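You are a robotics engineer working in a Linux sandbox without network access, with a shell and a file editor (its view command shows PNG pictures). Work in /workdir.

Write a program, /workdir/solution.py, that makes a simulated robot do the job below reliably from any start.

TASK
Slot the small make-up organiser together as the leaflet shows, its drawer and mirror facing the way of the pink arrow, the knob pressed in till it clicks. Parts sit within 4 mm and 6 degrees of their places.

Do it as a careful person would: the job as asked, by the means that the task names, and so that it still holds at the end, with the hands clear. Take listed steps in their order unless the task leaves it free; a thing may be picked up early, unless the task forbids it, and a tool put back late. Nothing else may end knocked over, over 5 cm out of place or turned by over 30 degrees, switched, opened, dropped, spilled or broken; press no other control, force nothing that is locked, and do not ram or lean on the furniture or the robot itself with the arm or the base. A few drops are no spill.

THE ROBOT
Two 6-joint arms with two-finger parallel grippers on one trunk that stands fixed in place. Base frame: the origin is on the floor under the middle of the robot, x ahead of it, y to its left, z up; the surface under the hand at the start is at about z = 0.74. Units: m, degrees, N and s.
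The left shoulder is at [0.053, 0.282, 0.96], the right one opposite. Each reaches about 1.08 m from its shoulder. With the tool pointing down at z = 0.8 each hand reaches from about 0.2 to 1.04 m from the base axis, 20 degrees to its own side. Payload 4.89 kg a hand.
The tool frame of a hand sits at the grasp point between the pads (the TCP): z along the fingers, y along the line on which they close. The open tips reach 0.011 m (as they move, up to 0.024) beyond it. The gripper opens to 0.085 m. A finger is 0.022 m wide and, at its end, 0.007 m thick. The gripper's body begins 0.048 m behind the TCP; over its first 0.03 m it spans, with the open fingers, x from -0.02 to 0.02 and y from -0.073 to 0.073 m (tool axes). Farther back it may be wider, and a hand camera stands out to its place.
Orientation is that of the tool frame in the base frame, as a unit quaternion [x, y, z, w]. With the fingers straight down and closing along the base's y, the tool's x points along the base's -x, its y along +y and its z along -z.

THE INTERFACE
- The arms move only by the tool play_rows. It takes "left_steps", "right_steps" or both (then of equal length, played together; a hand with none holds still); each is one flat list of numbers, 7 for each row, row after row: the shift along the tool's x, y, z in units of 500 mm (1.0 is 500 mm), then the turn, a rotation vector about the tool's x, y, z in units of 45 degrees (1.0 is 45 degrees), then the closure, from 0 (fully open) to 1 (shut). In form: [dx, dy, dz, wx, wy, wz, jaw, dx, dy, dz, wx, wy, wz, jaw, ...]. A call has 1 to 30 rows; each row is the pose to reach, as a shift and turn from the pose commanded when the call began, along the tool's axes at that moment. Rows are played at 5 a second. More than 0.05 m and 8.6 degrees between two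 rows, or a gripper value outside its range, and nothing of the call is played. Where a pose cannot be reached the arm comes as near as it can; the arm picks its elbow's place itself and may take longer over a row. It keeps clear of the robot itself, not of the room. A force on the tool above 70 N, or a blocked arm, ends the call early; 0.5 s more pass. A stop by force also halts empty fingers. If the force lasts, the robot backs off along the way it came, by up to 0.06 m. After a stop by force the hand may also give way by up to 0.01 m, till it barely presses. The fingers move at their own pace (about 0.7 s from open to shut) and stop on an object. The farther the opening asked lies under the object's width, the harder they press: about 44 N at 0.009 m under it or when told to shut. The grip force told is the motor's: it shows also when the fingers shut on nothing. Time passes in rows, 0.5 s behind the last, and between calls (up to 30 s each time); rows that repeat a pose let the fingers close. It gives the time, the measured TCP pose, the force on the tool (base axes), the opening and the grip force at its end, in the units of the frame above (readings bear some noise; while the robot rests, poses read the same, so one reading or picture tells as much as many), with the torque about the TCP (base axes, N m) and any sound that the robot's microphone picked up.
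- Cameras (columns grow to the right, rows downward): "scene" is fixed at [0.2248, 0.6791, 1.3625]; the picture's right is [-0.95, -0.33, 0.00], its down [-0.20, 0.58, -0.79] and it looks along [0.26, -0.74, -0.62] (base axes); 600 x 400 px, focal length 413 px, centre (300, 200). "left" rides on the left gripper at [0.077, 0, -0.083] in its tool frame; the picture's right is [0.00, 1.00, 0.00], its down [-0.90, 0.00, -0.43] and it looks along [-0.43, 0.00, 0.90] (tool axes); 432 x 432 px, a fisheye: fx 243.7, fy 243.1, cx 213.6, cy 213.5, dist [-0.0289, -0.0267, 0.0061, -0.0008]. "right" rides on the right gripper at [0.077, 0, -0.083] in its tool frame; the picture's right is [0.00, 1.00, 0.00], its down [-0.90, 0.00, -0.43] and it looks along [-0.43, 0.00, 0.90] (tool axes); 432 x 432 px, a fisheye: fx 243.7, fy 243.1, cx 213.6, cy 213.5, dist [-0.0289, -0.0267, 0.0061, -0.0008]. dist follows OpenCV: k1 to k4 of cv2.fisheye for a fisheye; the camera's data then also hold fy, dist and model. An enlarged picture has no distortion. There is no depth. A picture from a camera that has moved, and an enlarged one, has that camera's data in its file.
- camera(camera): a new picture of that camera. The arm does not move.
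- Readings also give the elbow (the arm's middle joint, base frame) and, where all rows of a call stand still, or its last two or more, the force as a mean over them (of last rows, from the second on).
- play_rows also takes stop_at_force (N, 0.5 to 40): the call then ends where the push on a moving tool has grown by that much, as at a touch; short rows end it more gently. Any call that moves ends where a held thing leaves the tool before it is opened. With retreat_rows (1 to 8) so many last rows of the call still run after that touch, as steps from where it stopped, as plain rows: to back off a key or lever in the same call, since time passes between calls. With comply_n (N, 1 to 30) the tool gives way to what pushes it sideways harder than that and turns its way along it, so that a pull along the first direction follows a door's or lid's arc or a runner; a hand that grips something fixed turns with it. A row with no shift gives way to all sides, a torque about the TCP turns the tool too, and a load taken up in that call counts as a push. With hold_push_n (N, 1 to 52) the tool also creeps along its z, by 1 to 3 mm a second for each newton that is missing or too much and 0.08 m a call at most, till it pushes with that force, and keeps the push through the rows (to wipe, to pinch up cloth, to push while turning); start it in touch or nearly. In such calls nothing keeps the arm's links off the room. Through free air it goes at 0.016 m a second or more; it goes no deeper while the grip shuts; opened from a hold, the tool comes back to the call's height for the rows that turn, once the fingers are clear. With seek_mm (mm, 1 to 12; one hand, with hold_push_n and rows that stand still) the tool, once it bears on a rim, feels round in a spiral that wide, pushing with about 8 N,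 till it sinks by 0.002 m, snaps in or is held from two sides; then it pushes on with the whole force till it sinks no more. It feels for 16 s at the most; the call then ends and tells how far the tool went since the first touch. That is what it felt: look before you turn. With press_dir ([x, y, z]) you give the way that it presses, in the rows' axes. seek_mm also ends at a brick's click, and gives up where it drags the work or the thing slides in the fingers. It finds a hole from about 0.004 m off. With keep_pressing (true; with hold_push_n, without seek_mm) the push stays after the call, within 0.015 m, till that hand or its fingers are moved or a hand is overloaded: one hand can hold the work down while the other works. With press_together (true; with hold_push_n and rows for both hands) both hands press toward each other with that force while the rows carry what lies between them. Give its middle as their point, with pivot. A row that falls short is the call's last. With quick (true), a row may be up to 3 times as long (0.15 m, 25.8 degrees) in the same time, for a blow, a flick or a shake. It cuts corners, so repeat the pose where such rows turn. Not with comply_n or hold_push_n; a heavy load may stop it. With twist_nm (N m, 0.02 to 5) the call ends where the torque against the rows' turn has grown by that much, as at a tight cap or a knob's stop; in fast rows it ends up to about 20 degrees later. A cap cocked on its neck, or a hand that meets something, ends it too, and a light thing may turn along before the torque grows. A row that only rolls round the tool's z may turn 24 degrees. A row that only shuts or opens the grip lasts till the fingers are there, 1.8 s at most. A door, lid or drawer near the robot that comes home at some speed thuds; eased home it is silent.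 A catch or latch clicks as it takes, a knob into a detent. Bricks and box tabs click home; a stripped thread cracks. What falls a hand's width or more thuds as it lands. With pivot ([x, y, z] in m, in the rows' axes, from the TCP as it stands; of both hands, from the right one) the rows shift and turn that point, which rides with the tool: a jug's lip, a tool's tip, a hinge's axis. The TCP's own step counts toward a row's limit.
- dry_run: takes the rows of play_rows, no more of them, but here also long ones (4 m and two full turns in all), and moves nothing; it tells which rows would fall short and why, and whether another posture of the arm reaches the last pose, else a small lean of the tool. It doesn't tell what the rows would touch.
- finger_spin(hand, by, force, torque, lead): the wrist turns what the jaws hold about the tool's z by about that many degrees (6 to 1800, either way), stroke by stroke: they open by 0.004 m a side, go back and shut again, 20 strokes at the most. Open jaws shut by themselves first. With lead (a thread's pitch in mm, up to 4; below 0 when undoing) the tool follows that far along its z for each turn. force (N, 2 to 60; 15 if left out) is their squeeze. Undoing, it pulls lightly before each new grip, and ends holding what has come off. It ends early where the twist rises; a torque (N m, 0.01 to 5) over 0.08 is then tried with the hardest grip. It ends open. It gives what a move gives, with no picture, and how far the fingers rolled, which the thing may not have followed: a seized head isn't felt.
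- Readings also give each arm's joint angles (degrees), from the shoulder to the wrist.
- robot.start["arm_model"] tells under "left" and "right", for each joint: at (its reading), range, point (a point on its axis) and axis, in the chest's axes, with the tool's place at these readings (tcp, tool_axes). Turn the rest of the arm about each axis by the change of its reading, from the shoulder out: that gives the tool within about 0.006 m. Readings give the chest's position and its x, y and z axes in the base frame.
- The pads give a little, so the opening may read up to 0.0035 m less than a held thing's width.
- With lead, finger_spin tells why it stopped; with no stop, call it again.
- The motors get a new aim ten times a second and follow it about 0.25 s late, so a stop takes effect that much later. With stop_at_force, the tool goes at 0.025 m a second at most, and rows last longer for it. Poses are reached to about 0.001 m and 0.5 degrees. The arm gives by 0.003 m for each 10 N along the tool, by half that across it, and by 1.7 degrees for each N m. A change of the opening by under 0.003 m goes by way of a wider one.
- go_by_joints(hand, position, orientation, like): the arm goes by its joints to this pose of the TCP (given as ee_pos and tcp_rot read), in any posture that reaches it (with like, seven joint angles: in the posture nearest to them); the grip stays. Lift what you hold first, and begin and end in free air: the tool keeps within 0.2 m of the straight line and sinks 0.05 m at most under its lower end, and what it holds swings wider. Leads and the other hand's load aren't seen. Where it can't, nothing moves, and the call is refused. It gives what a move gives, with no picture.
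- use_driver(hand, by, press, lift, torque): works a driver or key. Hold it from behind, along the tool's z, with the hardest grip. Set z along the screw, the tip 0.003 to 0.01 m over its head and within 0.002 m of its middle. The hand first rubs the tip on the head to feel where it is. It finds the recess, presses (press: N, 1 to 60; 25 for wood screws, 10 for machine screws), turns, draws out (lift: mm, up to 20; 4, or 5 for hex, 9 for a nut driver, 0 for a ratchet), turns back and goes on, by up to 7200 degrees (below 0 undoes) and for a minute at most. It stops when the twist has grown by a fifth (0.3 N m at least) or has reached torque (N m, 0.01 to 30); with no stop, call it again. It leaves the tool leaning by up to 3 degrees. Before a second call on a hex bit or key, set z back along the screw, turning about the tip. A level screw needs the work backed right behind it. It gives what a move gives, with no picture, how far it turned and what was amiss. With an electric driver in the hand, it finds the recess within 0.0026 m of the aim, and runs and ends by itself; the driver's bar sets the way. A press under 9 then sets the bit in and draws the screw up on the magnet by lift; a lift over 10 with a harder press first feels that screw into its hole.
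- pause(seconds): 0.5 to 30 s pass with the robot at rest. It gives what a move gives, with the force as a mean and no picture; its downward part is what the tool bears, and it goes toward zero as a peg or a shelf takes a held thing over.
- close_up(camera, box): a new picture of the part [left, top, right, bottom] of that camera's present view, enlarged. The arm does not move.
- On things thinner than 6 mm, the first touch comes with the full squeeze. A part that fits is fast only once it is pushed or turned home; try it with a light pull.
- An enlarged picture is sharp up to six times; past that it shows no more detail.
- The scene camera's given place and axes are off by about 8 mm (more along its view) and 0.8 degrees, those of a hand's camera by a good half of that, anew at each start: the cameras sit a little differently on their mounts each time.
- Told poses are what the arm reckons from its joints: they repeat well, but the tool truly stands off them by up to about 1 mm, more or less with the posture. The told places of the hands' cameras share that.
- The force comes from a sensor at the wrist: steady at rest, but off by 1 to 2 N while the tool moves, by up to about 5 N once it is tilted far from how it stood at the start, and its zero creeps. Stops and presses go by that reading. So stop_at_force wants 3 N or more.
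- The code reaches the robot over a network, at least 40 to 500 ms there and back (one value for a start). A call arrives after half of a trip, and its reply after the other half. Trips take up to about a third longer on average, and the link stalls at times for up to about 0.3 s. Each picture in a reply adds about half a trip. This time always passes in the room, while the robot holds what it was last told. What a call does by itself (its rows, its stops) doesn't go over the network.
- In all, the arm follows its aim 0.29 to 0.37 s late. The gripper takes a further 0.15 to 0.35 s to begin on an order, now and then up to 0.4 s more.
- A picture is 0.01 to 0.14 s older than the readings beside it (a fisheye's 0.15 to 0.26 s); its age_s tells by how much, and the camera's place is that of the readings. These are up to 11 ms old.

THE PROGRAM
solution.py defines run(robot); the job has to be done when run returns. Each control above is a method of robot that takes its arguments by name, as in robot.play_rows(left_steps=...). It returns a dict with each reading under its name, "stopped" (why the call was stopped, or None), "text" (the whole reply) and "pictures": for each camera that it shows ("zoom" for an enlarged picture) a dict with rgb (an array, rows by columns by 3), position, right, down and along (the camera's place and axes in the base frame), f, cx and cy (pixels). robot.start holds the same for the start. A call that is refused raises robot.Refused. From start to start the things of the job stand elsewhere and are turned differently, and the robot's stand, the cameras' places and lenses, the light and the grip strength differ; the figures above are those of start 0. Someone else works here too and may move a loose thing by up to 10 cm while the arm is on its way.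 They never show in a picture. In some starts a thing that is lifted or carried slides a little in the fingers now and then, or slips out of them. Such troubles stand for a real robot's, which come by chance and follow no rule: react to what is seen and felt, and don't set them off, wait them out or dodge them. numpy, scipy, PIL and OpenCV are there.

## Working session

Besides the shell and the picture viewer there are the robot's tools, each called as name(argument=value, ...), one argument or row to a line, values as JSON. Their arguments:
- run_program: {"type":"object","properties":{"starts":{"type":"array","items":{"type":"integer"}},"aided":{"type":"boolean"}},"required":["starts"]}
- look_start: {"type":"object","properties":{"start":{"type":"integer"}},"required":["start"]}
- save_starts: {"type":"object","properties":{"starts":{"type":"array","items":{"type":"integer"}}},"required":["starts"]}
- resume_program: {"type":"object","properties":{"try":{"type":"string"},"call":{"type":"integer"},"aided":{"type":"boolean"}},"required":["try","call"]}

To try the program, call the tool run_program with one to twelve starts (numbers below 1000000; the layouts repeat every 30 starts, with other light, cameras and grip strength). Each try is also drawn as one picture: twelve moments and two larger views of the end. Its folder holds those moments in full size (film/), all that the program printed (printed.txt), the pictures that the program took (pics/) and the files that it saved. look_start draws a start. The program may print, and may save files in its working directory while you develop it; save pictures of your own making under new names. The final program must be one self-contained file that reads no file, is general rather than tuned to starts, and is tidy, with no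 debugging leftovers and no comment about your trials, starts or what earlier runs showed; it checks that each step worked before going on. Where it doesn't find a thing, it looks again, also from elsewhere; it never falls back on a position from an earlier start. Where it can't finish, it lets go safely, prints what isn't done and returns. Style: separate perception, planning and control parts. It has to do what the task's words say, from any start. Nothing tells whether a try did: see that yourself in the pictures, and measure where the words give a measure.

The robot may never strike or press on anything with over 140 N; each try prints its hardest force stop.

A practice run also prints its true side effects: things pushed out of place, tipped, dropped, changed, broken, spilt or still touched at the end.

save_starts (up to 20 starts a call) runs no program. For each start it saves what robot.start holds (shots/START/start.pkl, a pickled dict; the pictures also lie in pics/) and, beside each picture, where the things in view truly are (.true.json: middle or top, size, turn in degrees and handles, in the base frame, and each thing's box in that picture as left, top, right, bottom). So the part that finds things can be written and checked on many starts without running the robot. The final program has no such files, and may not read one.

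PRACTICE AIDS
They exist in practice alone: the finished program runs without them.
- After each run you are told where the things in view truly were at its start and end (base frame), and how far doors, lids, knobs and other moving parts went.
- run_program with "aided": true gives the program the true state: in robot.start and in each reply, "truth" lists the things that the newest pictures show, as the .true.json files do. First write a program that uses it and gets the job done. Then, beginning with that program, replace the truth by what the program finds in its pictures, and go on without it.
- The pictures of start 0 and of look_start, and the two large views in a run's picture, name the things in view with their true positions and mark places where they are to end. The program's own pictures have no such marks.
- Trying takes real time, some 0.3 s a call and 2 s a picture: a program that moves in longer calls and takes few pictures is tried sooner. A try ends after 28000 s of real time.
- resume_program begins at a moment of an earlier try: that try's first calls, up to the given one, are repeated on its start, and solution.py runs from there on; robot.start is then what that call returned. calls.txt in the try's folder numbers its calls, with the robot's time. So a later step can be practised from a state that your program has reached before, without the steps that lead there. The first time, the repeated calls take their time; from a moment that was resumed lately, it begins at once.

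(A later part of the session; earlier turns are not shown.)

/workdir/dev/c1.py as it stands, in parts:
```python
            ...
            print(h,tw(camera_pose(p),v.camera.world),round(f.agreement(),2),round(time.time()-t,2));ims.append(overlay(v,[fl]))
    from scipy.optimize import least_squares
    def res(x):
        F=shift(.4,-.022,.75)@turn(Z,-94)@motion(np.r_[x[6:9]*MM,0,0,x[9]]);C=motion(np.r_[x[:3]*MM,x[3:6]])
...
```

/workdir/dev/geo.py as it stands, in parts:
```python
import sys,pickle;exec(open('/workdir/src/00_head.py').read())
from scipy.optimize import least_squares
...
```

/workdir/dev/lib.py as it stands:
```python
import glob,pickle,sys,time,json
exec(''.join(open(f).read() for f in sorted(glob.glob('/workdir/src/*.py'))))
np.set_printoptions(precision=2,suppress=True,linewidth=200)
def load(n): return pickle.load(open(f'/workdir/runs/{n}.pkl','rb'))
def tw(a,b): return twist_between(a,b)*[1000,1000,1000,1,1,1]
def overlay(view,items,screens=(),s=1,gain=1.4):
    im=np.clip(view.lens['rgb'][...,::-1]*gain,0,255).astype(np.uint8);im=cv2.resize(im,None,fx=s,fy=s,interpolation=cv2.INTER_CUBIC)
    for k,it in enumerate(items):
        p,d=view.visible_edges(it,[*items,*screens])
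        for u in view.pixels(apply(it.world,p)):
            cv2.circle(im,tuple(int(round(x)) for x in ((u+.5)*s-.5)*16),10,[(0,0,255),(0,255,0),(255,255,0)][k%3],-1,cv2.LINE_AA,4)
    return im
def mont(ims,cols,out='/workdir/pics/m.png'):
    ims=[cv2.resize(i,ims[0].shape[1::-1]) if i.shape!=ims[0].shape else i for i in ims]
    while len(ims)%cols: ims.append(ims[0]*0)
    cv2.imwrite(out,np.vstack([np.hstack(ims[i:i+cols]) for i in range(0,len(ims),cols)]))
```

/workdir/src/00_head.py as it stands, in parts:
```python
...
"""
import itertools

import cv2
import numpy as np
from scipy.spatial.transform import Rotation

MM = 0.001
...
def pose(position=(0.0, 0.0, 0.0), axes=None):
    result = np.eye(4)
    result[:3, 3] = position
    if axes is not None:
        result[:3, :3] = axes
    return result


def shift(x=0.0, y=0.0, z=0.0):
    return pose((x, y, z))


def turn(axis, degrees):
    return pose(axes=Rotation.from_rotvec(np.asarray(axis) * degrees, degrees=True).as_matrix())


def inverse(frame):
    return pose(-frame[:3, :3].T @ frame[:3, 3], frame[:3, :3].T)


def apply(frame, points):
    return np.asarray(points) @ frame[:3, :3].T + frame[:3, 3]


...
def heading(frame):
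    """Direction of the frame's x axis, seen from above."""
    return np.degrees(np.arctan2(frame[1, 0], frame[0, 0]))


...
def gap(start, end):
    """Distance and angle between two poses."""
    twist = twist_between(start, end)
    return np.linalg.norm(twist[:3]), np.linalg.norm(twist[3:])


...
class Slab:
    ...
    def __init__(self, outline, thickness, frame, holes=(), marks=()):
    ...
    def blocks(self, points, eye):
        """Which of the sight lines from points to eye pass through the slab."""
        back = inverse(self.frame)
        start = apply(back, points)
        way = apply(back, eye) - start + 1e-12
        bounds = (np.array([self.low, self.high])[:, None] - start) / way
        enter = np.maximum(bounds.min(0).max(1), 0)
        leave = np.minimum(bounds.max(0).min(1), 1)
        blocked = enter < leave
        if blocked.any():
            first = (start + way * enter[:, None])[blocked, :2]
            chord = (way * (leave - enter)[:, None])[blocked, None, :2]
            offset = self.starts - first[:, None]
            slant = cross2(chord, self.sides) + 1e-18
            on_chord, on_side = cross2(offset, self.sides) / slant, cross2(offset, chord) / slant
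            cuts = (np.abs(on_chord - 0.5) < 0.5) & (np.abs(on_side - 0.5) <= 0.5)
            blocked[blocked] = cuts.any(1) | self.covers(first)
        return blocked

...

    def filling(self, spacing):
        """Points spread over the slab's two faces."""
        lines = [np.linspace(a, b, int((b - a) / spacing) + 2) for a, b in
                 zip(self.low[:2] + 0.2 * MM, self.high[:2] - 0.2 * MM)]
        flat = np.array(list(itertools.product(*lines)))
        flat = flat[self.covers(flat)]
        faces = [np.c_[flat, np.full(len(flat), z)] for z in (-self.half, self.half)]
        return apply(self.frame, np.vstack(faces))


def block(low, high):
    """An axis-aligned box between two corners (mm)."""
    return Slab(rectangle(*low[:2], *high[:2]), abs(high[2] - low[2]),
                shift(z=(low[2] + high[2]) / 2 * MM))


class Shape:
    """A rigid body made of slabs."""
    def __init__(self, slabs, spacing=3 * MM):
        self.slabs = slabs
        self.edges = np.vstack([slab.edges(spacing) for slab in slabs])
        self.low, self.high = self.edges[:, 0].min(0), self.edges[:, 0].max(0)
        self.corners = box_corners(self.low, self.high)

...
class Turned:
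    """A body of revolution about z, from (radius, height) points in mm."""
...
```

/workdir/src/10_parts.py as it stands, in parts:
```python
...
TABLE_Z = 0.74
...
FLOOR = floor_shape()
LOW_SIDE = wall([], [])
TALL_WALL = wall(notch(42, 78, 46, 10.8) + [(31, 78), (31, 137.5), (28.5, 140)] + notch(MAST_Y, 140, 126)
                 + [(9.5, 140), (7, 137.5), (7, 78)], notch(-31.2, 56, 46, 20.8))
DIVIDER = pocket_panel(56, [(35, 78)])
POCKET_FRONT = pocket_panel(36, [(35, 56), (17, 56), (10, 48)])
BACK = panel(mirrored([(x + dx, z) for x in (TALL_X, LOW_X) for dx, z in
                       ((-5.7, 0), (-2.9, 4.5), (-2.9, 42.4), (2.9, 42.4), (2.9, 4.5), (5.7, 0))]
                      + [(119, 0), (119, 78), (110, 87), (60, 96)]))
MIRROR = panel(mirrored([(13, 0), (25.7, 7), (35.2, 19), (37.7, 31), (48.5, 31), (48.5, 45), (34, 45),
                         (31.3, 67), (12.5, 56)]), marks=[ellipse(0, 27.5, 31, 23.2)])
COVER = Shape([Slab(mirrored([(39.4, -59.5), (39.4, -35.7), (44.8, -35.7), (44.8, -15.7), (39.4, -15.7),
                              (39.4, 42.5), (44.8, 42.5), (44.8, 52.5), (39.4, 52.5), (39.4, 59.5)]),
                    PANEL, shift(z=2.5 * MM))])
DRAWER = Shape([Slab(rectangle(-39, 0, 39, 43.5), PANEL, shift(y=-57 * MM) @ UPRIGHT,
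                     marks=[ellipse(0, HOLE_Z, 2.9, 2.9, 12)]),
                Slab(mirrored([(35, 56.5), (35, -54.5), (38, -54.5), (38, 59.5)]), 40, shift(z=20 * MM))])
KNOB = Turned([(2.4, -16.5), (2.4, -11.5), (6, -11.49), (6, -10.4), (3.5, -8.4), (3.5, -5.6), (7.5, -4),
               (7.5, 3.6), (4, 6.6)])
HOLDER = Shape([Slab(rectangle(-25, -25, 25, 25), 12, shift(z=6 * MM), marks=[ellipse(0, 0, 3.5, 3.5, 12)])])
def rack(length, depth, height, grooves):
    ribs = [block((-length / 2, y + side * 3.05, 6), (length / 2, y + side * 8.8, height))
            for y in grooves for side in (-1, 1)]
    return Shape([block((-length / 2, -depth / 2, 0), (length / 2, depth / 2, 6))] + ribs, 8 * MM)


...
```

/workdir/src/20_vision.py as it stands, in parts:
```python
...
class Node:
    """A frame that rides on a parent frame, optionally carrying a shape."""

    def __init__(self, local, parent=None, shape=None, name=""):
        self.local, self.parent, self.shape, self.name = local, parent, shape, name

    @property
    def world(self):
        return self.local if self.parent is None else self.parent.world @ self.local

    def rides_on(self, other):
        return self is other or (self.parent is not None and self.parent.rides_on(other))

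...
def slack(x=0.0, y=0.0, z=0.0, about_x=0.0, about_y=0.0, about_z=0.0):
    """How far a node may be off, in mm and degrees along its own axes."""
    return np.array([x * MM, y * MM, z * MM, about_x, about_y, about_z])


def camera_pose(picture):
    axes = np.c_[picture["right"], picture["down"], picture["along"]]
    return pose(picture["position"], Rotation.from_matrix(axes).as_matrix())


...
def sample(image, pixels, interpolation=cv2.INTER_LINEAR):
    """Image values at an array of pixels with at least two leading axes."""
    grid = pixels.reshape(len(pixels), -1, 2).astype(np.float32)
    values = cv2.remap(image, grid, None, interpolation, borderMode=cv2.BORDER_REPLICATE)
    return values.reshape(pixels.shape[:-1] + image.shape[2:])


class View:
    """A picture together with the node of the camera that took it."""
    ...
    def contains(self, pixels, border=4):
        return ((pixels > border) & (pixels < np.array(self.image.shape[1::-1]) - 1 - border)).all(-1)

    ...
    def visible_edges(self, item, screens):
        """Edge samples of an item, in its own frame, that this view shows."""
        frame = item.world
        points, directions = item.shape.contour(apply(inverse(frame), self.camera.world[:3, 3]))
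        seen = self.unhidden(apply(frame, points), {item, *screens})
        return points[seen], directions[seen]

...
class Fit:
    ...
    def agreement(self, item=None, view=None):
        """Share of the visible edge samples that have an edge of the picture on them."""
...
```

View /workdir/pics/m.png

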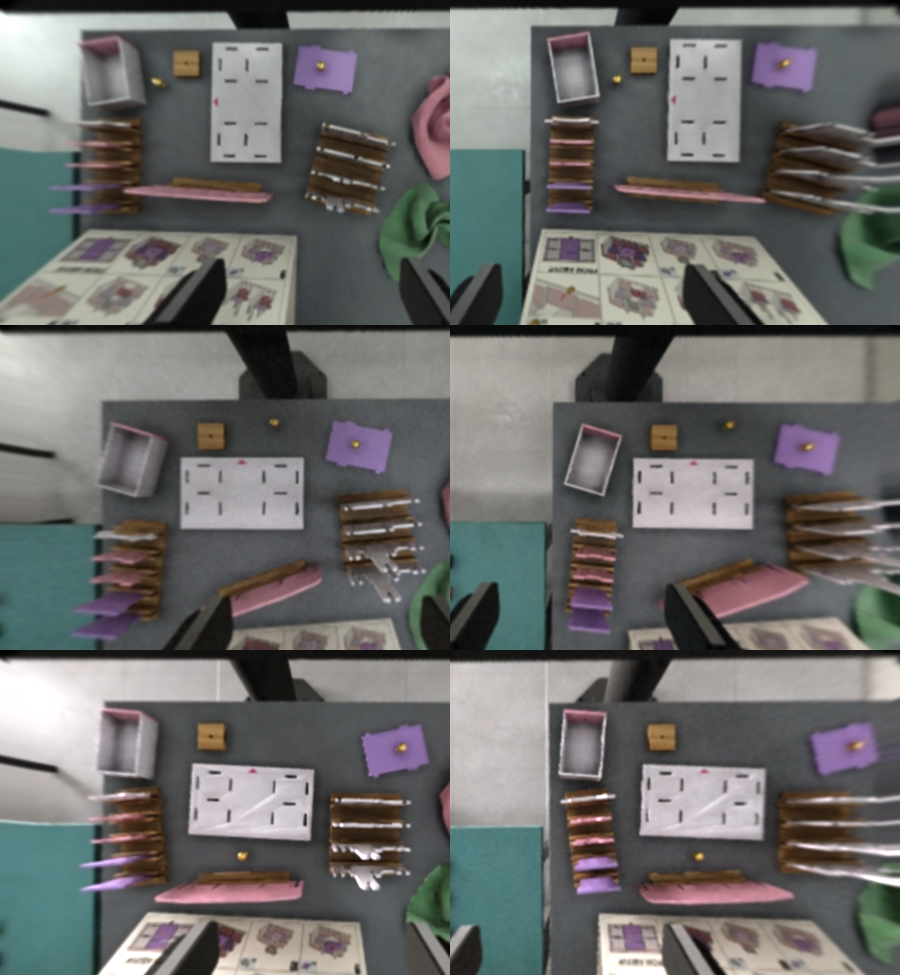

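View /workdir/pics/m2.png

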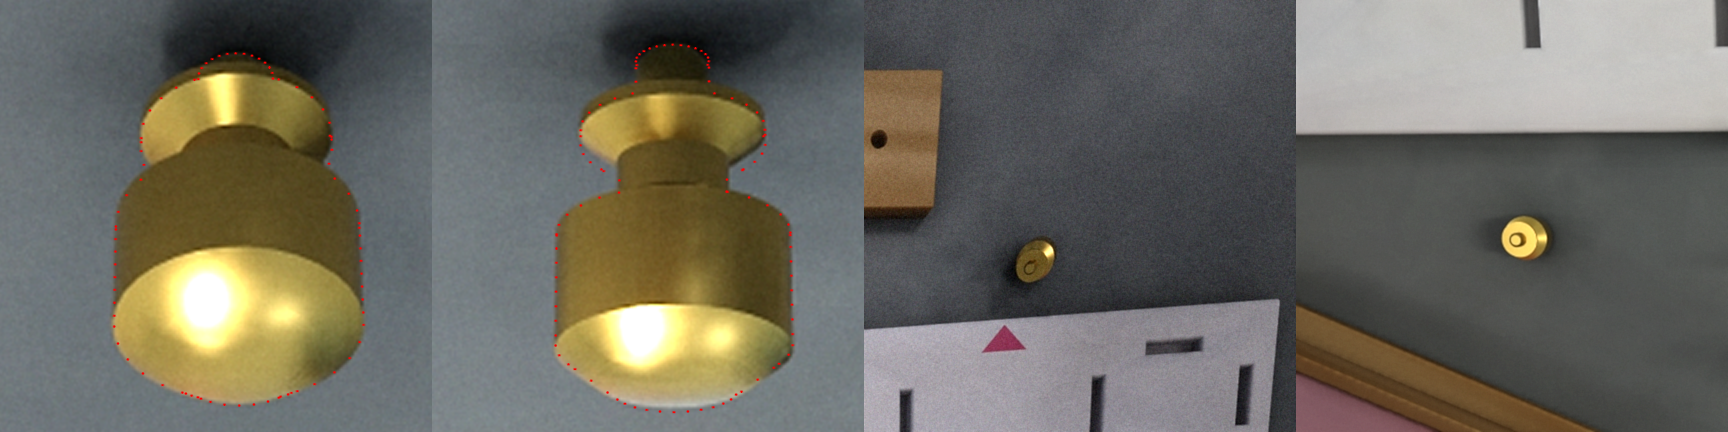

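```bash
cd /workdir && python3 - <<'EOF'
s=open('src/10_parts.py').read()
s=s.replace("""KNOB = Turned([(2.4, -16.5), (2.4, -11.5), (6, -11.49), (6, -10.4), (3.5, -8.4), (3.5, -5.6), (7.5, -4),
               (7.5, 3.6), (4, 6.6)])""","""KNOB = Turned([(2.4, -16.5), (2.4, -11.6), (6, -11.59), (6, -10.6), (3.5, -9.1), (3.5, -5.1), (7.5, -3.7),
               (7.5, 3.8), (5, 6), (2, 6.4)])""")
open('src/10_parts.py','w').write(s)
s=open('src/20_vision.py').read()
s=s.replace('''    def __init__(self, local, parent=None, shape=None, name=""):
        self.local, self.parent, self.shape, self.name = local, parent, shape, name
''','''    def __init__(self, local, parent=None, shape=None, colour=None, name=""):
        self.local, self.parent = local, parent
        self.shape, self.colour, self.name = shape, colour, name
''')
open('src/20_vision.py','w').write(s)
s=open('src/00_head.py').read()
s=s.replace("import itertools\n","import functools\nimport itertools\n")
s=s.replace("from scipy.spatial.transform","from scipy.optimize import least_squares\nfrom scipy.spatial.transform")
s=s.replace('''    def filling(self, spacing):
        return np.vstack([slab''','''    @functools.lru_cache(None)
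    def filling(self, spacing):
        return np.vstack([slab''')
open('src/00_head.py','w').write(s)
EOF
cat > src/25_search.py <<'EOF'


# =============================================================================
# Perception: searching pictures for things by their colours
# =============================================================================

HUES = {"wood": (30, 16, 0.35), "gold": (44, 16, 0.35), "pink": (345, 22, 0.18), "lilac": (275, 28, 0.18)}
CELL = 3 * MM


def ramp(values, low, high):
    return np.clip((values - low) / (high - low), 0, 1)


def table_grid(low, high, height=TABLE_Z):
    xs, ys = np.meshgrid(np.arange(low[0], high[0], CELL), np.arange(low[1], high[1], CELL), indexing="ij")
    return np.dstack([xs, ys, np.full_like(xs, height)])


def table_colour(view):
    """The colour of the bare table, which is the commonest one near the robot."""
    pixels = view.pixels(table_grid((0.28, -0.25), (0.58, 0.3)))
    colours = sample(view.image, pixels)[view.contains(pixels)]
    colour = np.percentile(colours, 40, axis=0)
    for _ in range(3):
        distance = np.linalg.norm(colours - colour, axis=1)
        colour = colours[distance <= np.percentile(distance, 25)].mean(0)
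    return colour


def colour_maps(image, grey):
    """For each colour's name, how well each pixel shows it (0 to 1)."""
    hue, saturation, value = cv2.split(cv2.cvtColor((image / grey).astype(np.float32), cv2.COLOR_RGB2HSV))
    maps = {"white": ramp(value, 1.2, 1.9) * ramp(saturation, 0.25, 0.15)}
    for name, (middle, spread, least) in HUES.items():
        off = np.abs((hue - middle + 180) % 360 - 180)
        maps[name] = (ramp(off, 1.3 * spread, 0.7 * spread) * ramp(saturation, 0.7 * least, 1.3 * least)
                      * ramp(value, 0.2, 0.35))
    return maps


def stencil(points, labels, eye, origin):
    """Paint labelled points as an eye sees them against the table, in cells about an origin."""
    flat = eye[:2] + (points[:, :2] - eye[:2]) * (eye[2] - TABLE_Z) / (eye[2] - points[:, 2:])
    cells = np.round((flat - origin) / CELL).astype(int)
    corner = cells.min(0) - 4
    picture = np.zeros(cells.max(0) - corner + 5, np.uint8)
    order = np.argsort(points[:, 2])
    picture[tuple((cells - corner)[order].T)] = labels[order]
    closed = cv2.morphologyEx(picture, cv2.MORPH_CLOSE, np.ones((3, 3), np.uint8))
    return np.where(picture > 0, picture, closed), corner


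def likely_places(view, grey, root, items, low, high, count):
    """Poses between two corners at which the items' colours show, with their scores, best first.

    The root, on which the items ride, is shifted and turned about the vertical.
    """
    grid = table_grid(np.subtract(low, 0.25), np.add(high, 0.25))
    pixels = view.pixels(grid)
    maps = colour_maps(sample(view.image, pixels), grey)
    colours = sorted({item.colour for item in items})
    clouds = [apply(item.world, item.shape.filling(CELL)) for item in items]
    labels = np.repeat([colours.index(item.colour) + 1 for item in items], [len(c) for c in clouds])
    points, middle = np.vstack(clouds), root.world[:3, 3]
    places = []
    for angle in range(0, 360, 6):
        spin = pose(middle) @ turn(Z, angle) @ pose(-middle)
        picture, corner = stencil(apply(spin, points), labels, view.camera.world[:3, 3], middle[:2])
        rim = (cv2.dilate(picture, np.ones((9, 9), np.uint8)) > 0) & (picture == 0)
        scores = 0
        for label, colour in enumerate(colours, 1):
            weights = (picture == label) / (picture > 0).sum() - 0.8 * rim / rim.sum()
            scores = scores + cv2.matchTemplate((maps[colour] * view.contains(pixels)).astype(np.float32),
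                                                weights.astype(np.float32), cv2.TM_CCORR)
        spots = grid[:scores.shape[0], :scores.shape[1], :2] - corner * CELL
        scores[((spots < low) | (spots > high)).any(2)] = -1
        for _ in range(3):
            cell = np.unravel_index(scores.argmax(), scores.shape)
            places.append((float(scores[cell]), shift(*(spots[cell] - middle[:2])) @ spin @ root.world))
            cv2.circle(scores, (int(cell[1]), int(cell[0])), 8, -1, -1)
    distinct = []
    for score, place in sorted(places, key=lambda entry: -entry[0]):
        if all(np.greater(gap(place, other), (0.02, 20)).any() for _, other in distinct):
            distinct.append((score, place))
        if len(distinct) == count:
            break
    return distinct
EOF
cat > dev/v3.py <<'EOF'
exec(open('/workdir/dev/lib.py').read())
def mk():
    T=[]
    def add(n,shape,col,local=shift(z=TABLE_Z),parent=None): T.append(Node(local,parent,shape,col,n));return T[-1]
    add('white organiser floor',FLOOR,'white',shift(z=.75))
    for n,sz,g in (('wide panel rack',(136,160,28),{-60:(LOW_SIDE,'white'),-20:(LOW_SIDE,'white'),20:(TALL_WALL,'white'),60:(TALL_WALL,'white')}),
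        ('narrow panel rack',(84,192,28),{-76:(MIRROR,'white'),-38:(POCKET_FRONT,'pink'),0:(POCKET_FRONT,'pink'),38:(DIVIDER,'lilac'),76:(DIVIDER,'lilac')}),('long pink back',(180,40,23),{0:(BACK,'pink')})):
        r=add(n,rack(*sz,list(g)),'wood')
        for y,(s,c) in g.items(): add('',s,c,shift(0,y*MM,6*MM-s.low[2]),r)
    d=add('small organiser drawer',Shape([DRAWER.slabs[1],block((-35,-54.5,0),(35,56.5,3))]),'white');add('',Shape([DRAWER.slabs[0]]),'pink',pose(),d)
    c=add('lilac drawer cover',COVER,'lilac');add('',KNOB,'gold',shift(0,-.0085,.0165),c)
    add('holder',HOLDER,'wood')
    return T
for s in (4,9,15,27,13,22,7,26):
    L=load(f'007_start{s}/log');T=mk();tr={t['name']:t for t in L['truth']}
    for r,h in zip([t for t in T if t.parent is None],'llrlrlr'):
        h={'l':'left','r':'right'}[h];v=View(L[h],Node(camera_pose(L[h])));g=table_colour(v);it=[t for t in T if t.rides_on(r)]
        r.local=shift(*v.camera.world[:2,3])@r.local
        t=time.time();c=likely_places(v,g,r,it,(.22,-.4),(.72,.4),4);t=time.time()-t
        if r.name in tr:
            e=[(round(sc,2),*np.round((p[:2,3]-tr[r.name]['centre'][:2])*1000).astype(int).tolist(),int((heading(p)-tr[r.name]['yaw']+180)%360-180)) for sc,p in c]
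        else: e=[(round(sc,2),*np.round(p[:2,3]*1000).astype(int).tolist()) for sc,p in c]
        print(s,r.name[:12],e[:3],round(t,1))
EOF
python3 dev/v3.py
```

```text
4 white organi [(0.91, -3, -5, 1), (0.91, -3, -5, -179), (0.71, 24, -5, 1)] 0.6
4 wide panel r [(0.6, -2, -2, 1), (0.56, -2, -2, -178), (0.38, 4, 22, 1)] 0.9
4 narrow panel [(0.73, -3, 7, 1), (0.48, 0, 7, -179), (0.3, 12, 448, -5)] 1.4
4 long pink ba [(0.43, -51, -178, -86), (0.43, -51, -178, 94), (0.36, 3, -1, 178)] 0.9
4 small organi [(0.66, -21, 8, -3), (0.51, 0, 29, -93), (0.5, 117, 302, 171)] 0.8
4 lilac drawer [(0.9, -1, -4, 2), (0.82, -1, -4, -178), (0.67, -1, -4, -22)] 0.8
4 holder [(0.9, 270, -62), (0.9, 270, -62), (0.9, 270, -62)] 0.6
9 white organi [(0.88, -11, -6, -178), (0.88, -11, -6, 1), (0.7, -8, -30, -178)] 0.6
9 wide panel r [(0.4, 3, 0, -179), (0.36, -39, 6, 1), (0.35, 0, 0, 1)] 1.0
9 narrow panel [(0.73, 6, -3, -2), (0.49, 6, -3, 178), (0.38, 48, -9, -2)] 1.5
9 long pink ba [(0.45, -100, -182, -95), (0.45, -100, -182, 85), (0.4, -4, -5, 0)] 0.9
9 small organi [(0.5, 166, 148, 89), (0.49, 154, 286, -91), (0.49, 127, 295, -7)] 0.8
9 lilac drawer [(0.9, -10, -1, -3), (0.83, -10, -1, 177), (0.67, -10, -4, 21)] 0.8
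9 holder [(0.89, 276, -77), (0.89, 276, -77), (0.89, 276, -77)] 0.6
15 white organi [(0.88, 3, -5, -180), (0.88, 3, -5, 0), (0.7, 0, 19, -180)] 0.6
15 wide panel r [(0.45, 9, -2, -180), (0.44, 9, 1, 0), (0.39, -33, -8, 0)] 0.9
15 narrow panel [(0.71, 2, 4, -2), (0.47, 2, 4, 178), (0.37, -43, 4, -2)] 1.5
15 long pink ba [(0.41, -64, -170, -66), (0.41, -64, -170, 114), (0.31, -40, -167, 114)] 0.8
15 small organi [(0.54, 78, 119, 11), (0.53, 78, 119, -169), (0.53, 78, 275, 11)] 0.8
15 lilac drawer [(0.89, 7, -6, 0), (0.82, 4, -6, 180), (0.65, 1, 0, -24)] 0.8
15 holder [(0.92, 273, -20), (0.92, 273, -20), (0.92, 273, -20)] 0.6
27 white organi [(0.89, -1, -1, -179), (0.89, -1, -1, 1), (0.7, -4, -25, -179)] 0.6
27 wide panel r [(0.58, 1, 2, -2), (0.54, 1, -1, 178), (0.33, 4, 26, -2)] 0.9
27 narrow panel [(0.74, 1, 3, -1), (0.49, 1, 3, 179), (0.39, -44, 3, -1)] 1.5
27 long pink ba [(0.37, -69, -161, 105), (0.37, -69, -161, -75), (0.3, -84, 262, 9)] 0.9
27 small organi [(0.51, 117, 160, -2), (0.51, 117, 160, 178), (0.5, 144, 307, -92)] 0.8
27 lilac drawer [(0.91, 0, 0, 0), (0.83, 0, 0, -180), (0.65, -6, 3, -24)] 0.8
27 holder [(0.9, 273, -68), (0.9, 273, -68), (0.9, 273, -68)] 0.6
13 white organi [(0.95, -2, -3, -180), (0.95, -2, -3, 0), (0.74, -257, -132, -180)] 0.5
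13 wide panel r [(0.31, -33, 2, 0), (0.29, 33, -490, -11), (0.29, -27, 2, -173)] 0.9
13 narrow panel [(0.38, -25, 5, 0), (0.36, 14, 2, 0), (0.34, -25, 5, -180)] 1.4
13 long pink ba [(0.46, -28, -224, -115), (0.46, -28, -224, 65), (0.35, -4, -227, -115)] 0.8
13 small organi [(0.62, -8, 5, -2), (0.6, -191, 188, 16), (0.58, -188, 188, -164)] 0.8
13 lilac drawer [(0.91, -7, 4, 0), (0.83, -7, 4, -180), (0.66, -4, 4, -24)] 0.8
13 holder [(0.91, 375, -23), (0.91, 375, -23), (0.91, 375, -23)] 0.6
22 white organi [(0.87, -1, -6, 177), (0.87, -1, -6, -3), (0.69, -4, -30, 177)] 0.6
22 wide panel r [(0.59, 6, 1, 1), (0.58, 6, 1, -179), (0.43, -39, 1, -179)] 0.9
22 narrow panel [(0.63, 7, -2, 0), (0.41, -35, -5, 0), (0.33, -35, -5, -180)] 1.4
22 long pink ba [(0.43, -92, -187, 94), (0.43, -92, -187, -86), (0.32, -116, -190, 94)] 0.9
22 small organi [(0.52, -11, -4, -1), (0.51, 109, 320, 5), (0.51, 106, 320, -175)] 0.8
22 lilac drawer [(0.88, -1, 2, 0), (0.8, -1, 2, -180), (0.64, 2, 5, 24)] 0.8
22 holder [(0.94, 324, -26), (0.94, 324, -26), (0.94, 324, -26)] 0.6
7 white organi [(0.91, 6, -13, -178), (0.91, 6, -13, 2), (0.71, 9, 11, -178)] 0.6
7 wide panel r [(0.64, 9, -4, -1), (0.57, 9, -4, 179), (0.41, 12, -28, -1)] 0.9
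7 narrow panel [(0.57, 1, 6, -3), (0.42, 1, 6, -177), (0.31, 40, 9, 2)] 1.4
7 long pink ba [(0.43, -58, -209, 94), (0.43, -58, -209, -86), (0.38, -85, -209, 94)] 0.9
7 small organi [(0.5, 146, 282, -110), (0.5, 128, 144, 70), (0.5, 86, 291, -110)] 0.8
7 lilac drawer [(0.92, 8, -2, 1), (0.83, 8, -2, -179), (0.64, 2, -5, -23)] 0.8
7 holder [(0.91, 270, -167), (0.91, 270, -167), (0.91, 270, -167)] 0.6
26 white organi [(0.89, 4, 4, 179), (0.89, 4, 4, -1), (0.7, 7, -20, 179)] 0.6
26 wide panel r [(0.35, -22, -2, 0), (0.32, -22, -5, -179), (0.29, 17, -2, -179)] 0.9
26 narrow panel [(0.36, 12, -8, 1), (0.35, -27, -2, 1), (0.3, -27, -2, -179)] 1.4
26 long pink ba [(0.35, -84, -160, -86), (0.35, -84, -160, 94), (0.3, -108, -157, -86)] 0.9
26 small organi [(0.51, -186, 325, -14), (0.51, 150, 136, 76), (0.5, 147, 274, -104)] 0.8
26 lilac drawer [(0.9, 4, 3, 0), (0.82, 7, 3, -179), (0.66, 1, 6, 25)] 0.8
26 holder [(0.85, 372, -176), (0.85, 372, -176), (0.85, 372, -176)] 0.6
```

```bash
cd /workdir && python3 - <<'EOF'
s=open('src/25_search.py').read()
a=s.index('def likely_places')
s=s[:a]+'''def silhouette(view, items, border=0):
    """The pixels that the items' outlines enclose."""
    mask = np.zeros(view.image.shape[:2], np.uint8)
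    for item in items:
        pixels = view.pixels(apply(item.world, item.shape.filling(CELL)))
        cv2.fillConvexPoly(mask, cv2.convexHull(np.clip(pixels, -2000, 2000).round().astype(np.int32)), 1)
    return cv2.dilate(mask, np.ones((2 * border + 1,) * 2, np.uint8)) > 0


class ColourSearch:
    """Slides and turns a group of items over the table till their colours match a view's."""

    def __init__(self, view, grey, root, items, known):
        self.view = view
        self.colours = sorted({item.colour for item in items})
        maps, unexplained = colour_maps(view.image, grey), ~silhouette(view, known, 1)
        self.maps = [(maps[colour] * unexplained).astype(np.float32) for colour in self.colours]
        clouds = [apply(inverse(root.world) @ item.world, item.shape.filling(CELL)) for item in items]
        self.points = np.vstack(clouds)
        self.labels = np.repeat([self.colours.index(item.colour) + 1 for item in items], list(map(len, clouds)))

    def _sweep(self, guess, angles, low, high):
        grid = table_grid(np.subtract(low, 0.24), np.add(high, 0.24))
        pixels = self.view.pixels(grid)
        plans = [sample(layer, pixels) * self.view.contains(pixels) for layer in self.maps]
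        middle = guess[:3, 3]
        for angle in angles:
            turned = pose(middle) @ turn(Z, angle) @ pose(-middle) @ guess
            picture, corner = stencil(apply(turned, self.points), self.labels,
                                      self.view.camera.world[:3, 3], middle[:2])
            if np.greater(picture.shape, grid.shape[:2]).any():
                continue
            rim = (cv2.dilate(picture, np.ones((9, 9), np.uint8)) > 0) & (picture == 0)
            areas = np.bincount(picture.ravel(), minlength=len(plans) + 1)[1:] + 1
            scores = 0
            for label, (plan, area) in enumerate(zip(plans, areas), 1):
                weights = ((picture == label) / area - rim / rim.sum()).astype(np.float32)
                scores += cv2.matchTemplate(plan, weights, cv2.TM_CCORR) * np.sqrt(area) / np.sqrt(areas).sum()
            spots = grid[:scores.shape[0], :scores.shape[1], :2] - corner * CELL
            scores[((spots < low) | (spots > high)).any(2)] = -1
            for _ in range(3):
                cell = np.unravel_index(scores.argmax(), scores.shape)
                yield float(scores[cell]), shift(*(spots[cell] - middle[:2])) @ turned
                cv2.circle(scores, (int(cell[1]), int(cell[0])), 8, -1, -1)

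    @staticmethod
    def _distinct(places, count):
        kept = []
        for score, place in sorted(places, key=lambda entry: -entry[0]):
            if len(kept) < count and all(np.greater(gap(place, other), (0.02, 20)).any() for _, other in kept):
                kept.append((score, place))
        return kept

    def places(self, guess, low, high):
        """The likeliest poses between two corners of the table, with their scores."""
        rough = self._distinct(self._sweep(guess, range(0, 360, 10), low, high), 8)
        return self._distinct([found for _, place in rough for found in
                               self._sweep(place, range(-9, 10, 3), place[:2, 3] - 0.05, place[:2, 3] + 0.05)], 4)
'''
open('src/25_search.py','w').write(s)
s=open('dev/v3.py').read()
a=s.index('for s in (4,9')
s=s[:a]+'''for s in (4,9,15,27,13,22,7,26):
    L=load(f'007_start{s}/log');T=mk();tr={t['name']:t for t in L['truth']};known=[]
    for r,h in zip([t for t in T if t.parent is None],'llrlrlr'):
        h={'l':'left','r':'right'}[h];v=View(L[h],Node(camera_pose(L[h])));g=table_colour(v);it=[t for t in T if t.rides_on(r)]
        r.local=shift(*v.camera.world[:2,3])@r.local
        t=time.time();c=ColourSearch(v,g,r,it,known).places(r.world,(.22,-.4),(.72,.4));t=time.time()-t
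        o=[]
        for sc,p in c:
            r.local=p;f=Fit([v],it,{r:slack(8,8,4,0,0,4)},reaches=(8,5,3));o.append((sc,f.agreement(),r.local))
        o.sort(key=lambda e:-e[0]-e[1]);r.local=o[0][2];known+=it
        if r.name in tr:
            e=[(round(sc,2),round(a,2),*np.round((p[:2,3]-tr[r.name]['centre'][:2])*1000).astype(int).tolist(),int((heading(p)-tr[r.name]['yaw']+180)%360-180)) for sc,a,p in o]
            if 'floor' not in r.name and 'cover' not in r.name or s==4: print(s,r.name[:8],e[:3],round(t,1))
'''
open('dev/v3.py','w').write(s)
EOF
time python3 dev/v3.py
```

```text
4 white or [(0.89, 0.94, -1, -4, 0), (0.89, 0.83, -1, -4, -179), (0.66, 0.44, 26, -4, 0)] 0.4
4 wide pan [(0.64, 0.79, -1, -3, 0), (0.56, 0.52, 0, -1, -178), (0.42, 0.54, -6, -25, 1)] 0.6
4 narrow p [(0.7, 0.84, -3, 8, 0), (0.4, 0.6, -46, 9, 0), (0.41, 0.53, -3, -13, -2)] 0.7
4 long pin [(0.78, 0.83, -1, -3, 179), (0.78, 0.79, -1, -3, 0), (0.7, 0.67, -1, 19, 179)] 0.5
4 small or [(0.74, 0.71, -2, 8, 0), (0.45, 0.58, 14, 10, -179), (0.49, 0.51, -2, 9, 20)] 0.4
4 lilac dr [(0.82, 0.91, -1, -3, 0), (0.7, 0.6, -1, -3, 179), (0.64, 0.43, 3, -4, -13)] 0.5
9 wide pan [(0.57, 0.83, -7, 0, 0), (0.49, 0.6, -6, -1, -178), (0.38, 0.7, -46, 4, 0)] 0.6
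9 narrow p [(0.73, 0.82, 5, -3, 0), (0.44, 0.63, 3, -27, -1), (0.43, 0.62, 7, 21, -1)] 0.7
9 long pin [(0.84, 0.84, -7, -1, -179), (0.84, 0.81, -7, -1, 0), (0.77, 0.68, -4, -26, 0)] 0.5
9 small or [(0.5, 0.63, 5, -8, 0), (0.36, 0.72, 26, -3, 179), (0.35, 0.54, 10, 6, 17)] 0.4
15 wide pan [(0.59, 0.79, 3, -4, 0), (0.4, 0.65, -36, -13, 0), (0.5, 0.54, 8, -3, -179)] 0.6
15 narrow p [(0.74, 0.86, -1, 2, 0), (0.41, 0.65, 1, -21, 1), (0.41, 0.64, -1, 2, 178)] 0.7
15 long pin [(0.82, 0.88, 3, -4, -179), (0.82, 0.8, 3, -4, 0), (0.72, 0.57, 9, 19, -179)] 0.5
15 small or [(0.61, 0.79, 4, 2, 0), (0.4, 0.67, -3, -17, 4), (0.44, 0.55, -5, -5, -16)] 0.5
27 wide pan [(0.6, 0.78, 1, -1, 0), (0.54, 0.58, 0, -1, 179), (0.42, 0.49, 3, 18, 0)] 0.6
27 narrow p [(0.7, 0.81, -1, 5, 0), (0.41, 0.61, -2, 31, 2), (0.4, 0.6, 0, 6, 178)] 0.7
27 long pin [(0.78, 0.85, -1, 0, 179), (0.78, 0.78, -1, 0, 0), (0.7, 0.6, 3, 22, -179)] 0.5
27 small or [(0.47, 0.78, 3, 6, 0), (0.32, 0.59, 0, -13, 2), (0.35, 0.46, -2, 16, 18)] 0.5
13 wide pan [(0.52, 0.78, -3, 3, 0), (0.43, 0.49, 2, 4, -177), (0.43, 0.23, -315, -346, 76)] 0.6
13 narrow p [(0.75, 0.85, -2, 1, 0), (0.45, 0.46, -4, -8, 18), (0.45, 0.45, 2, 21, 6)] 0.7
13 long pin [(0.71, 0.74, 0, 4, -179), (0.71, 0.7, 1, 5, 0), (0.65, 0.62, -11, 29, -178)] 0.5
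13 small or [(0.7, 0.75, 1, 1, 0), (0.45, 0.65, 4, 22, 0), (0.46, 0.6, 3, 4, -20)] 0.5
22 wide pan [(0.75, 0.79, 1, -2, 0), (0.65, 0.61, 1, -2, -179), (0.49, 0.66, -39, -1, 0)] 0.6
22 narrow p [(0.79, 0.79, 2, -4, 0), (0.46, 0.65, -36, -9, 1), (0.49, 0.56, 4, -24, 0)] 0.7
22 long pin [(0.88, 0.84, 0, -3, 178), (0.88, 0.82, 0, -3, -1), (0.76, 0.57, 2, -25, 178)] 0.5
22 small or [(0.65, 0.74, 1, -7, 0), (0.45, 0.58, 3, 13, 0), (0.51, 0.43, -120, -18, -173)] 0.4
7 wide pan [(0.68, 0.75, 9, -3, 0), (0.59, 0.63, 9, -5, 179), (0.46, 0.55, 10, -20, -1)] 0.6
7 narrow p [(0.69, 0.81, -1, 9, 0), (0.38, 0.65, 0, 9, 179), (0.41, 0.61, -2, 30, 0)] 0.7
7 long pin [(0.79, 0.82, 9, -6, 179), (0.8, 0.73, 9, -6, 0), (0.72, 0.7, 10, 18, -179)] 0.5
7 small or [(0.49, 0.92, -2, 7, 0), (0.36, 0.65, -5, 29, -4), (0.38, 0.56, -6, 23, 13)] 0.5
26 wide pan [(0.49, 0.75, 5, 1, 0), (0.43, 0.49, 5, 1, -176), (0.34, 0.58, -35, -3, 0)] 0.6
26 narrow p [(0.71, 0.59, 3, -3, 0), (0.39, 0.62, 36, -5, 0), (0.42, 0.45, 5, 18, 0)] 0.7
26 long pin [(0.79, 0.76, 3, 1, 0), (0.79, 0.76, 3, 1, 179), (0.7, 0.57, 4, 25, -179)] 0.5
26 small or [(0.52, 0.85, -4, -7, 0), (0.39, 0.54, -11, 17, 5), (0.31, 0.48, 1, -26, -1)] 0.4
real	0m35.384s
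user	0m35.290s
sys	0m0.304s
```

```bash
cd /workdir && sed -n '1,/^    return T/p' dev/v3.py > dev/v4.py && cat >> dev/v4.py <<'EOF'
L=load('007_start15/log');T=mk();tr={t['name']:t for t in L['truth']}
r=[t for t in T if t.name=='long pink back'][0];it=[t for t in T if t.rides_on(r)];ims=[]
v=View(L['long pink back'],Node(camera_pose(L['long pink back'])))
r.local=shift(*tr[r.name]['centre'][:2],.74)@turn(Z,tr[r.name]['yaw']);Fit([v],it,{r:slack(8,8,4,0,0,4)},reaches=(8,5,3,2))
for a in(0,180):
    r.local=r.local@turn(Z,a);f=Fit([v],it,{r:slack(.01)},reaches=(2,))
    print([(len(v.visible_edges(i,it)[0]),f.agreement(i)) for i in it]);ims.append(overlay(v,it,s=2))
mont(ims,2)
EOF
python3 dev/v4.py
```

```text
[(120, 0.825), (436, 0.8876146788990825)]
[(120, 0.825), (354, 0.9745762711864406)]
```

View /workdir/pics/m.png

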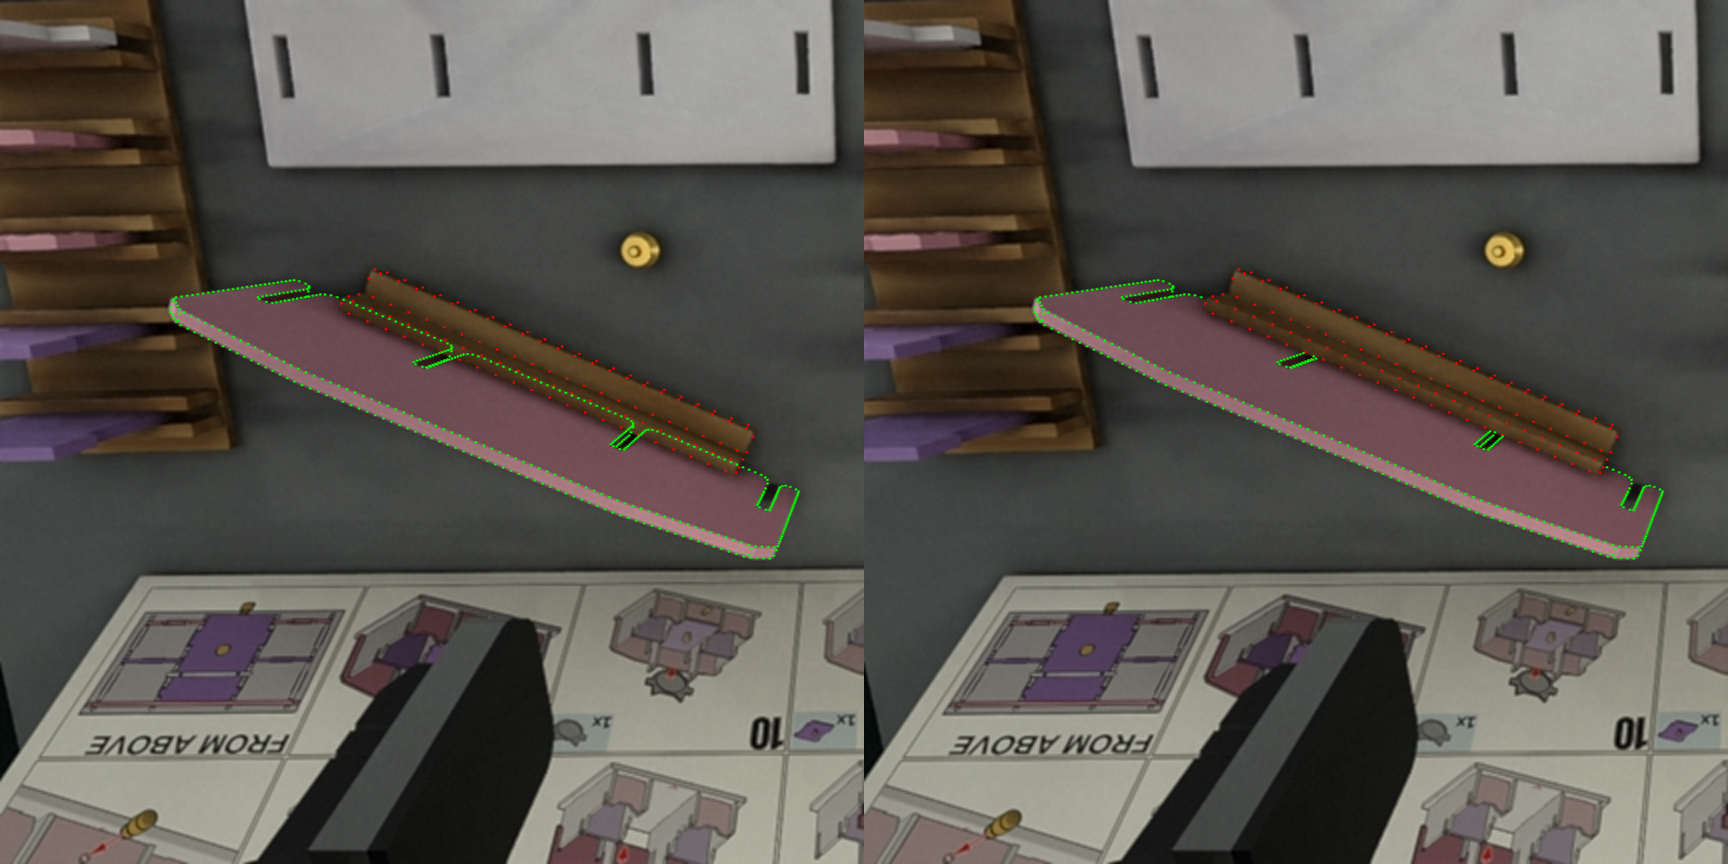

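```bash
cd /workdir && sed -i 's/cuts.any(1) | self.covers(first)/cuts.any(1) | self.covers(first + chord[:, 0] \/ 2)/' src/00_head.py && python3 dev/v4.py && grep -h -i -m3 "commanded" runs/008_start0/printed.txt | cut -c1-900; head -c 1500 runs/008_start0/calls.txt; grep -h -i -m1 "reach" runs/00[68]_start0/printed.txt | cut -c1-700
```

```text
[(120, 0.8083333333333333), (354, 0.980225988700565)]
[(120, 0.8083333333333333), (354, 0.980225988700565)]
stopped stopped in row 6 (right hand): the force on the tool changed by as much as was asked; the commanded pose now lies on the row's line, as far along as the tool got
[0.3602, -0.02, 0.774] [0.4, -0.1, 0.1] ["stopped in row 6 (right hand): the force on the tool changed by as much as was asked; the commanded pose now lies on the row's line, as far along as the tool got"]
1 3.3 s play_rows
2 6.7 s play_rows
3 6.8 s close_up
4 10.2 s play_rows
5 10.3 s close_up
6 13.6 s play_rows
7 15.1 s play_rows
8 16.2 s pause
9 17.4 s pause
10 18.3 s play_rows
11 19.3 s play_rows
12 20.2 s play_rows
13 21.2 s play_rows
14 22.2 s play_rows
15 23.1 s play_rows
16 24.1 s play_rows
17 25.1 s play_rows
18 26.0 s play_rows
19 27.0 s play_rows
20 27.9 s play_rows
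21 28.9 s play_rows
22 29.9 s play_rows
23 31.4 s play_rows
24 33.0 s play_rows
25 34.2 s play_rows
26 36.3 s play_rows
27 37.9 s play_rows
28 39.5 s play_rows
29 41.0 s play_rows
30 42.2 s play_rows
31 43.7 s play_rows
32 45.2 s play_rows
33 47.0 s play_rows
34 48.5 s play_rows
35 52.1 s play_rows
36 52.2 s close_up
37 53.6 s play_rows
38 53.8 s close_up
39 55.4 s play_rows
40 55.5 s close_up
41 57.9 s play_rows
42 58.0 s close_up
43 60.9 s play_rows
44 61.0 s close_up
45 64.4 s play_rows
46 64.5 s close_up
47 66.6 s play_rows
48 66.7 s close_up
49 68.9 s play_rows
50 71.1 s play_rows
51 71.2 s close_up
52 73.4 s play_rows
53 73.5 s close_up
54 74.6 s play_rows
55 74.7 s close_up
56 77.9 s play_rows
57 78.0 s close_up
knob_b ["right hand out of reach, approached as far as the arm can: row 3 (row 3: the arm would meet the robot's body; short by 0.011 m and 5.0 degrees)"]
```

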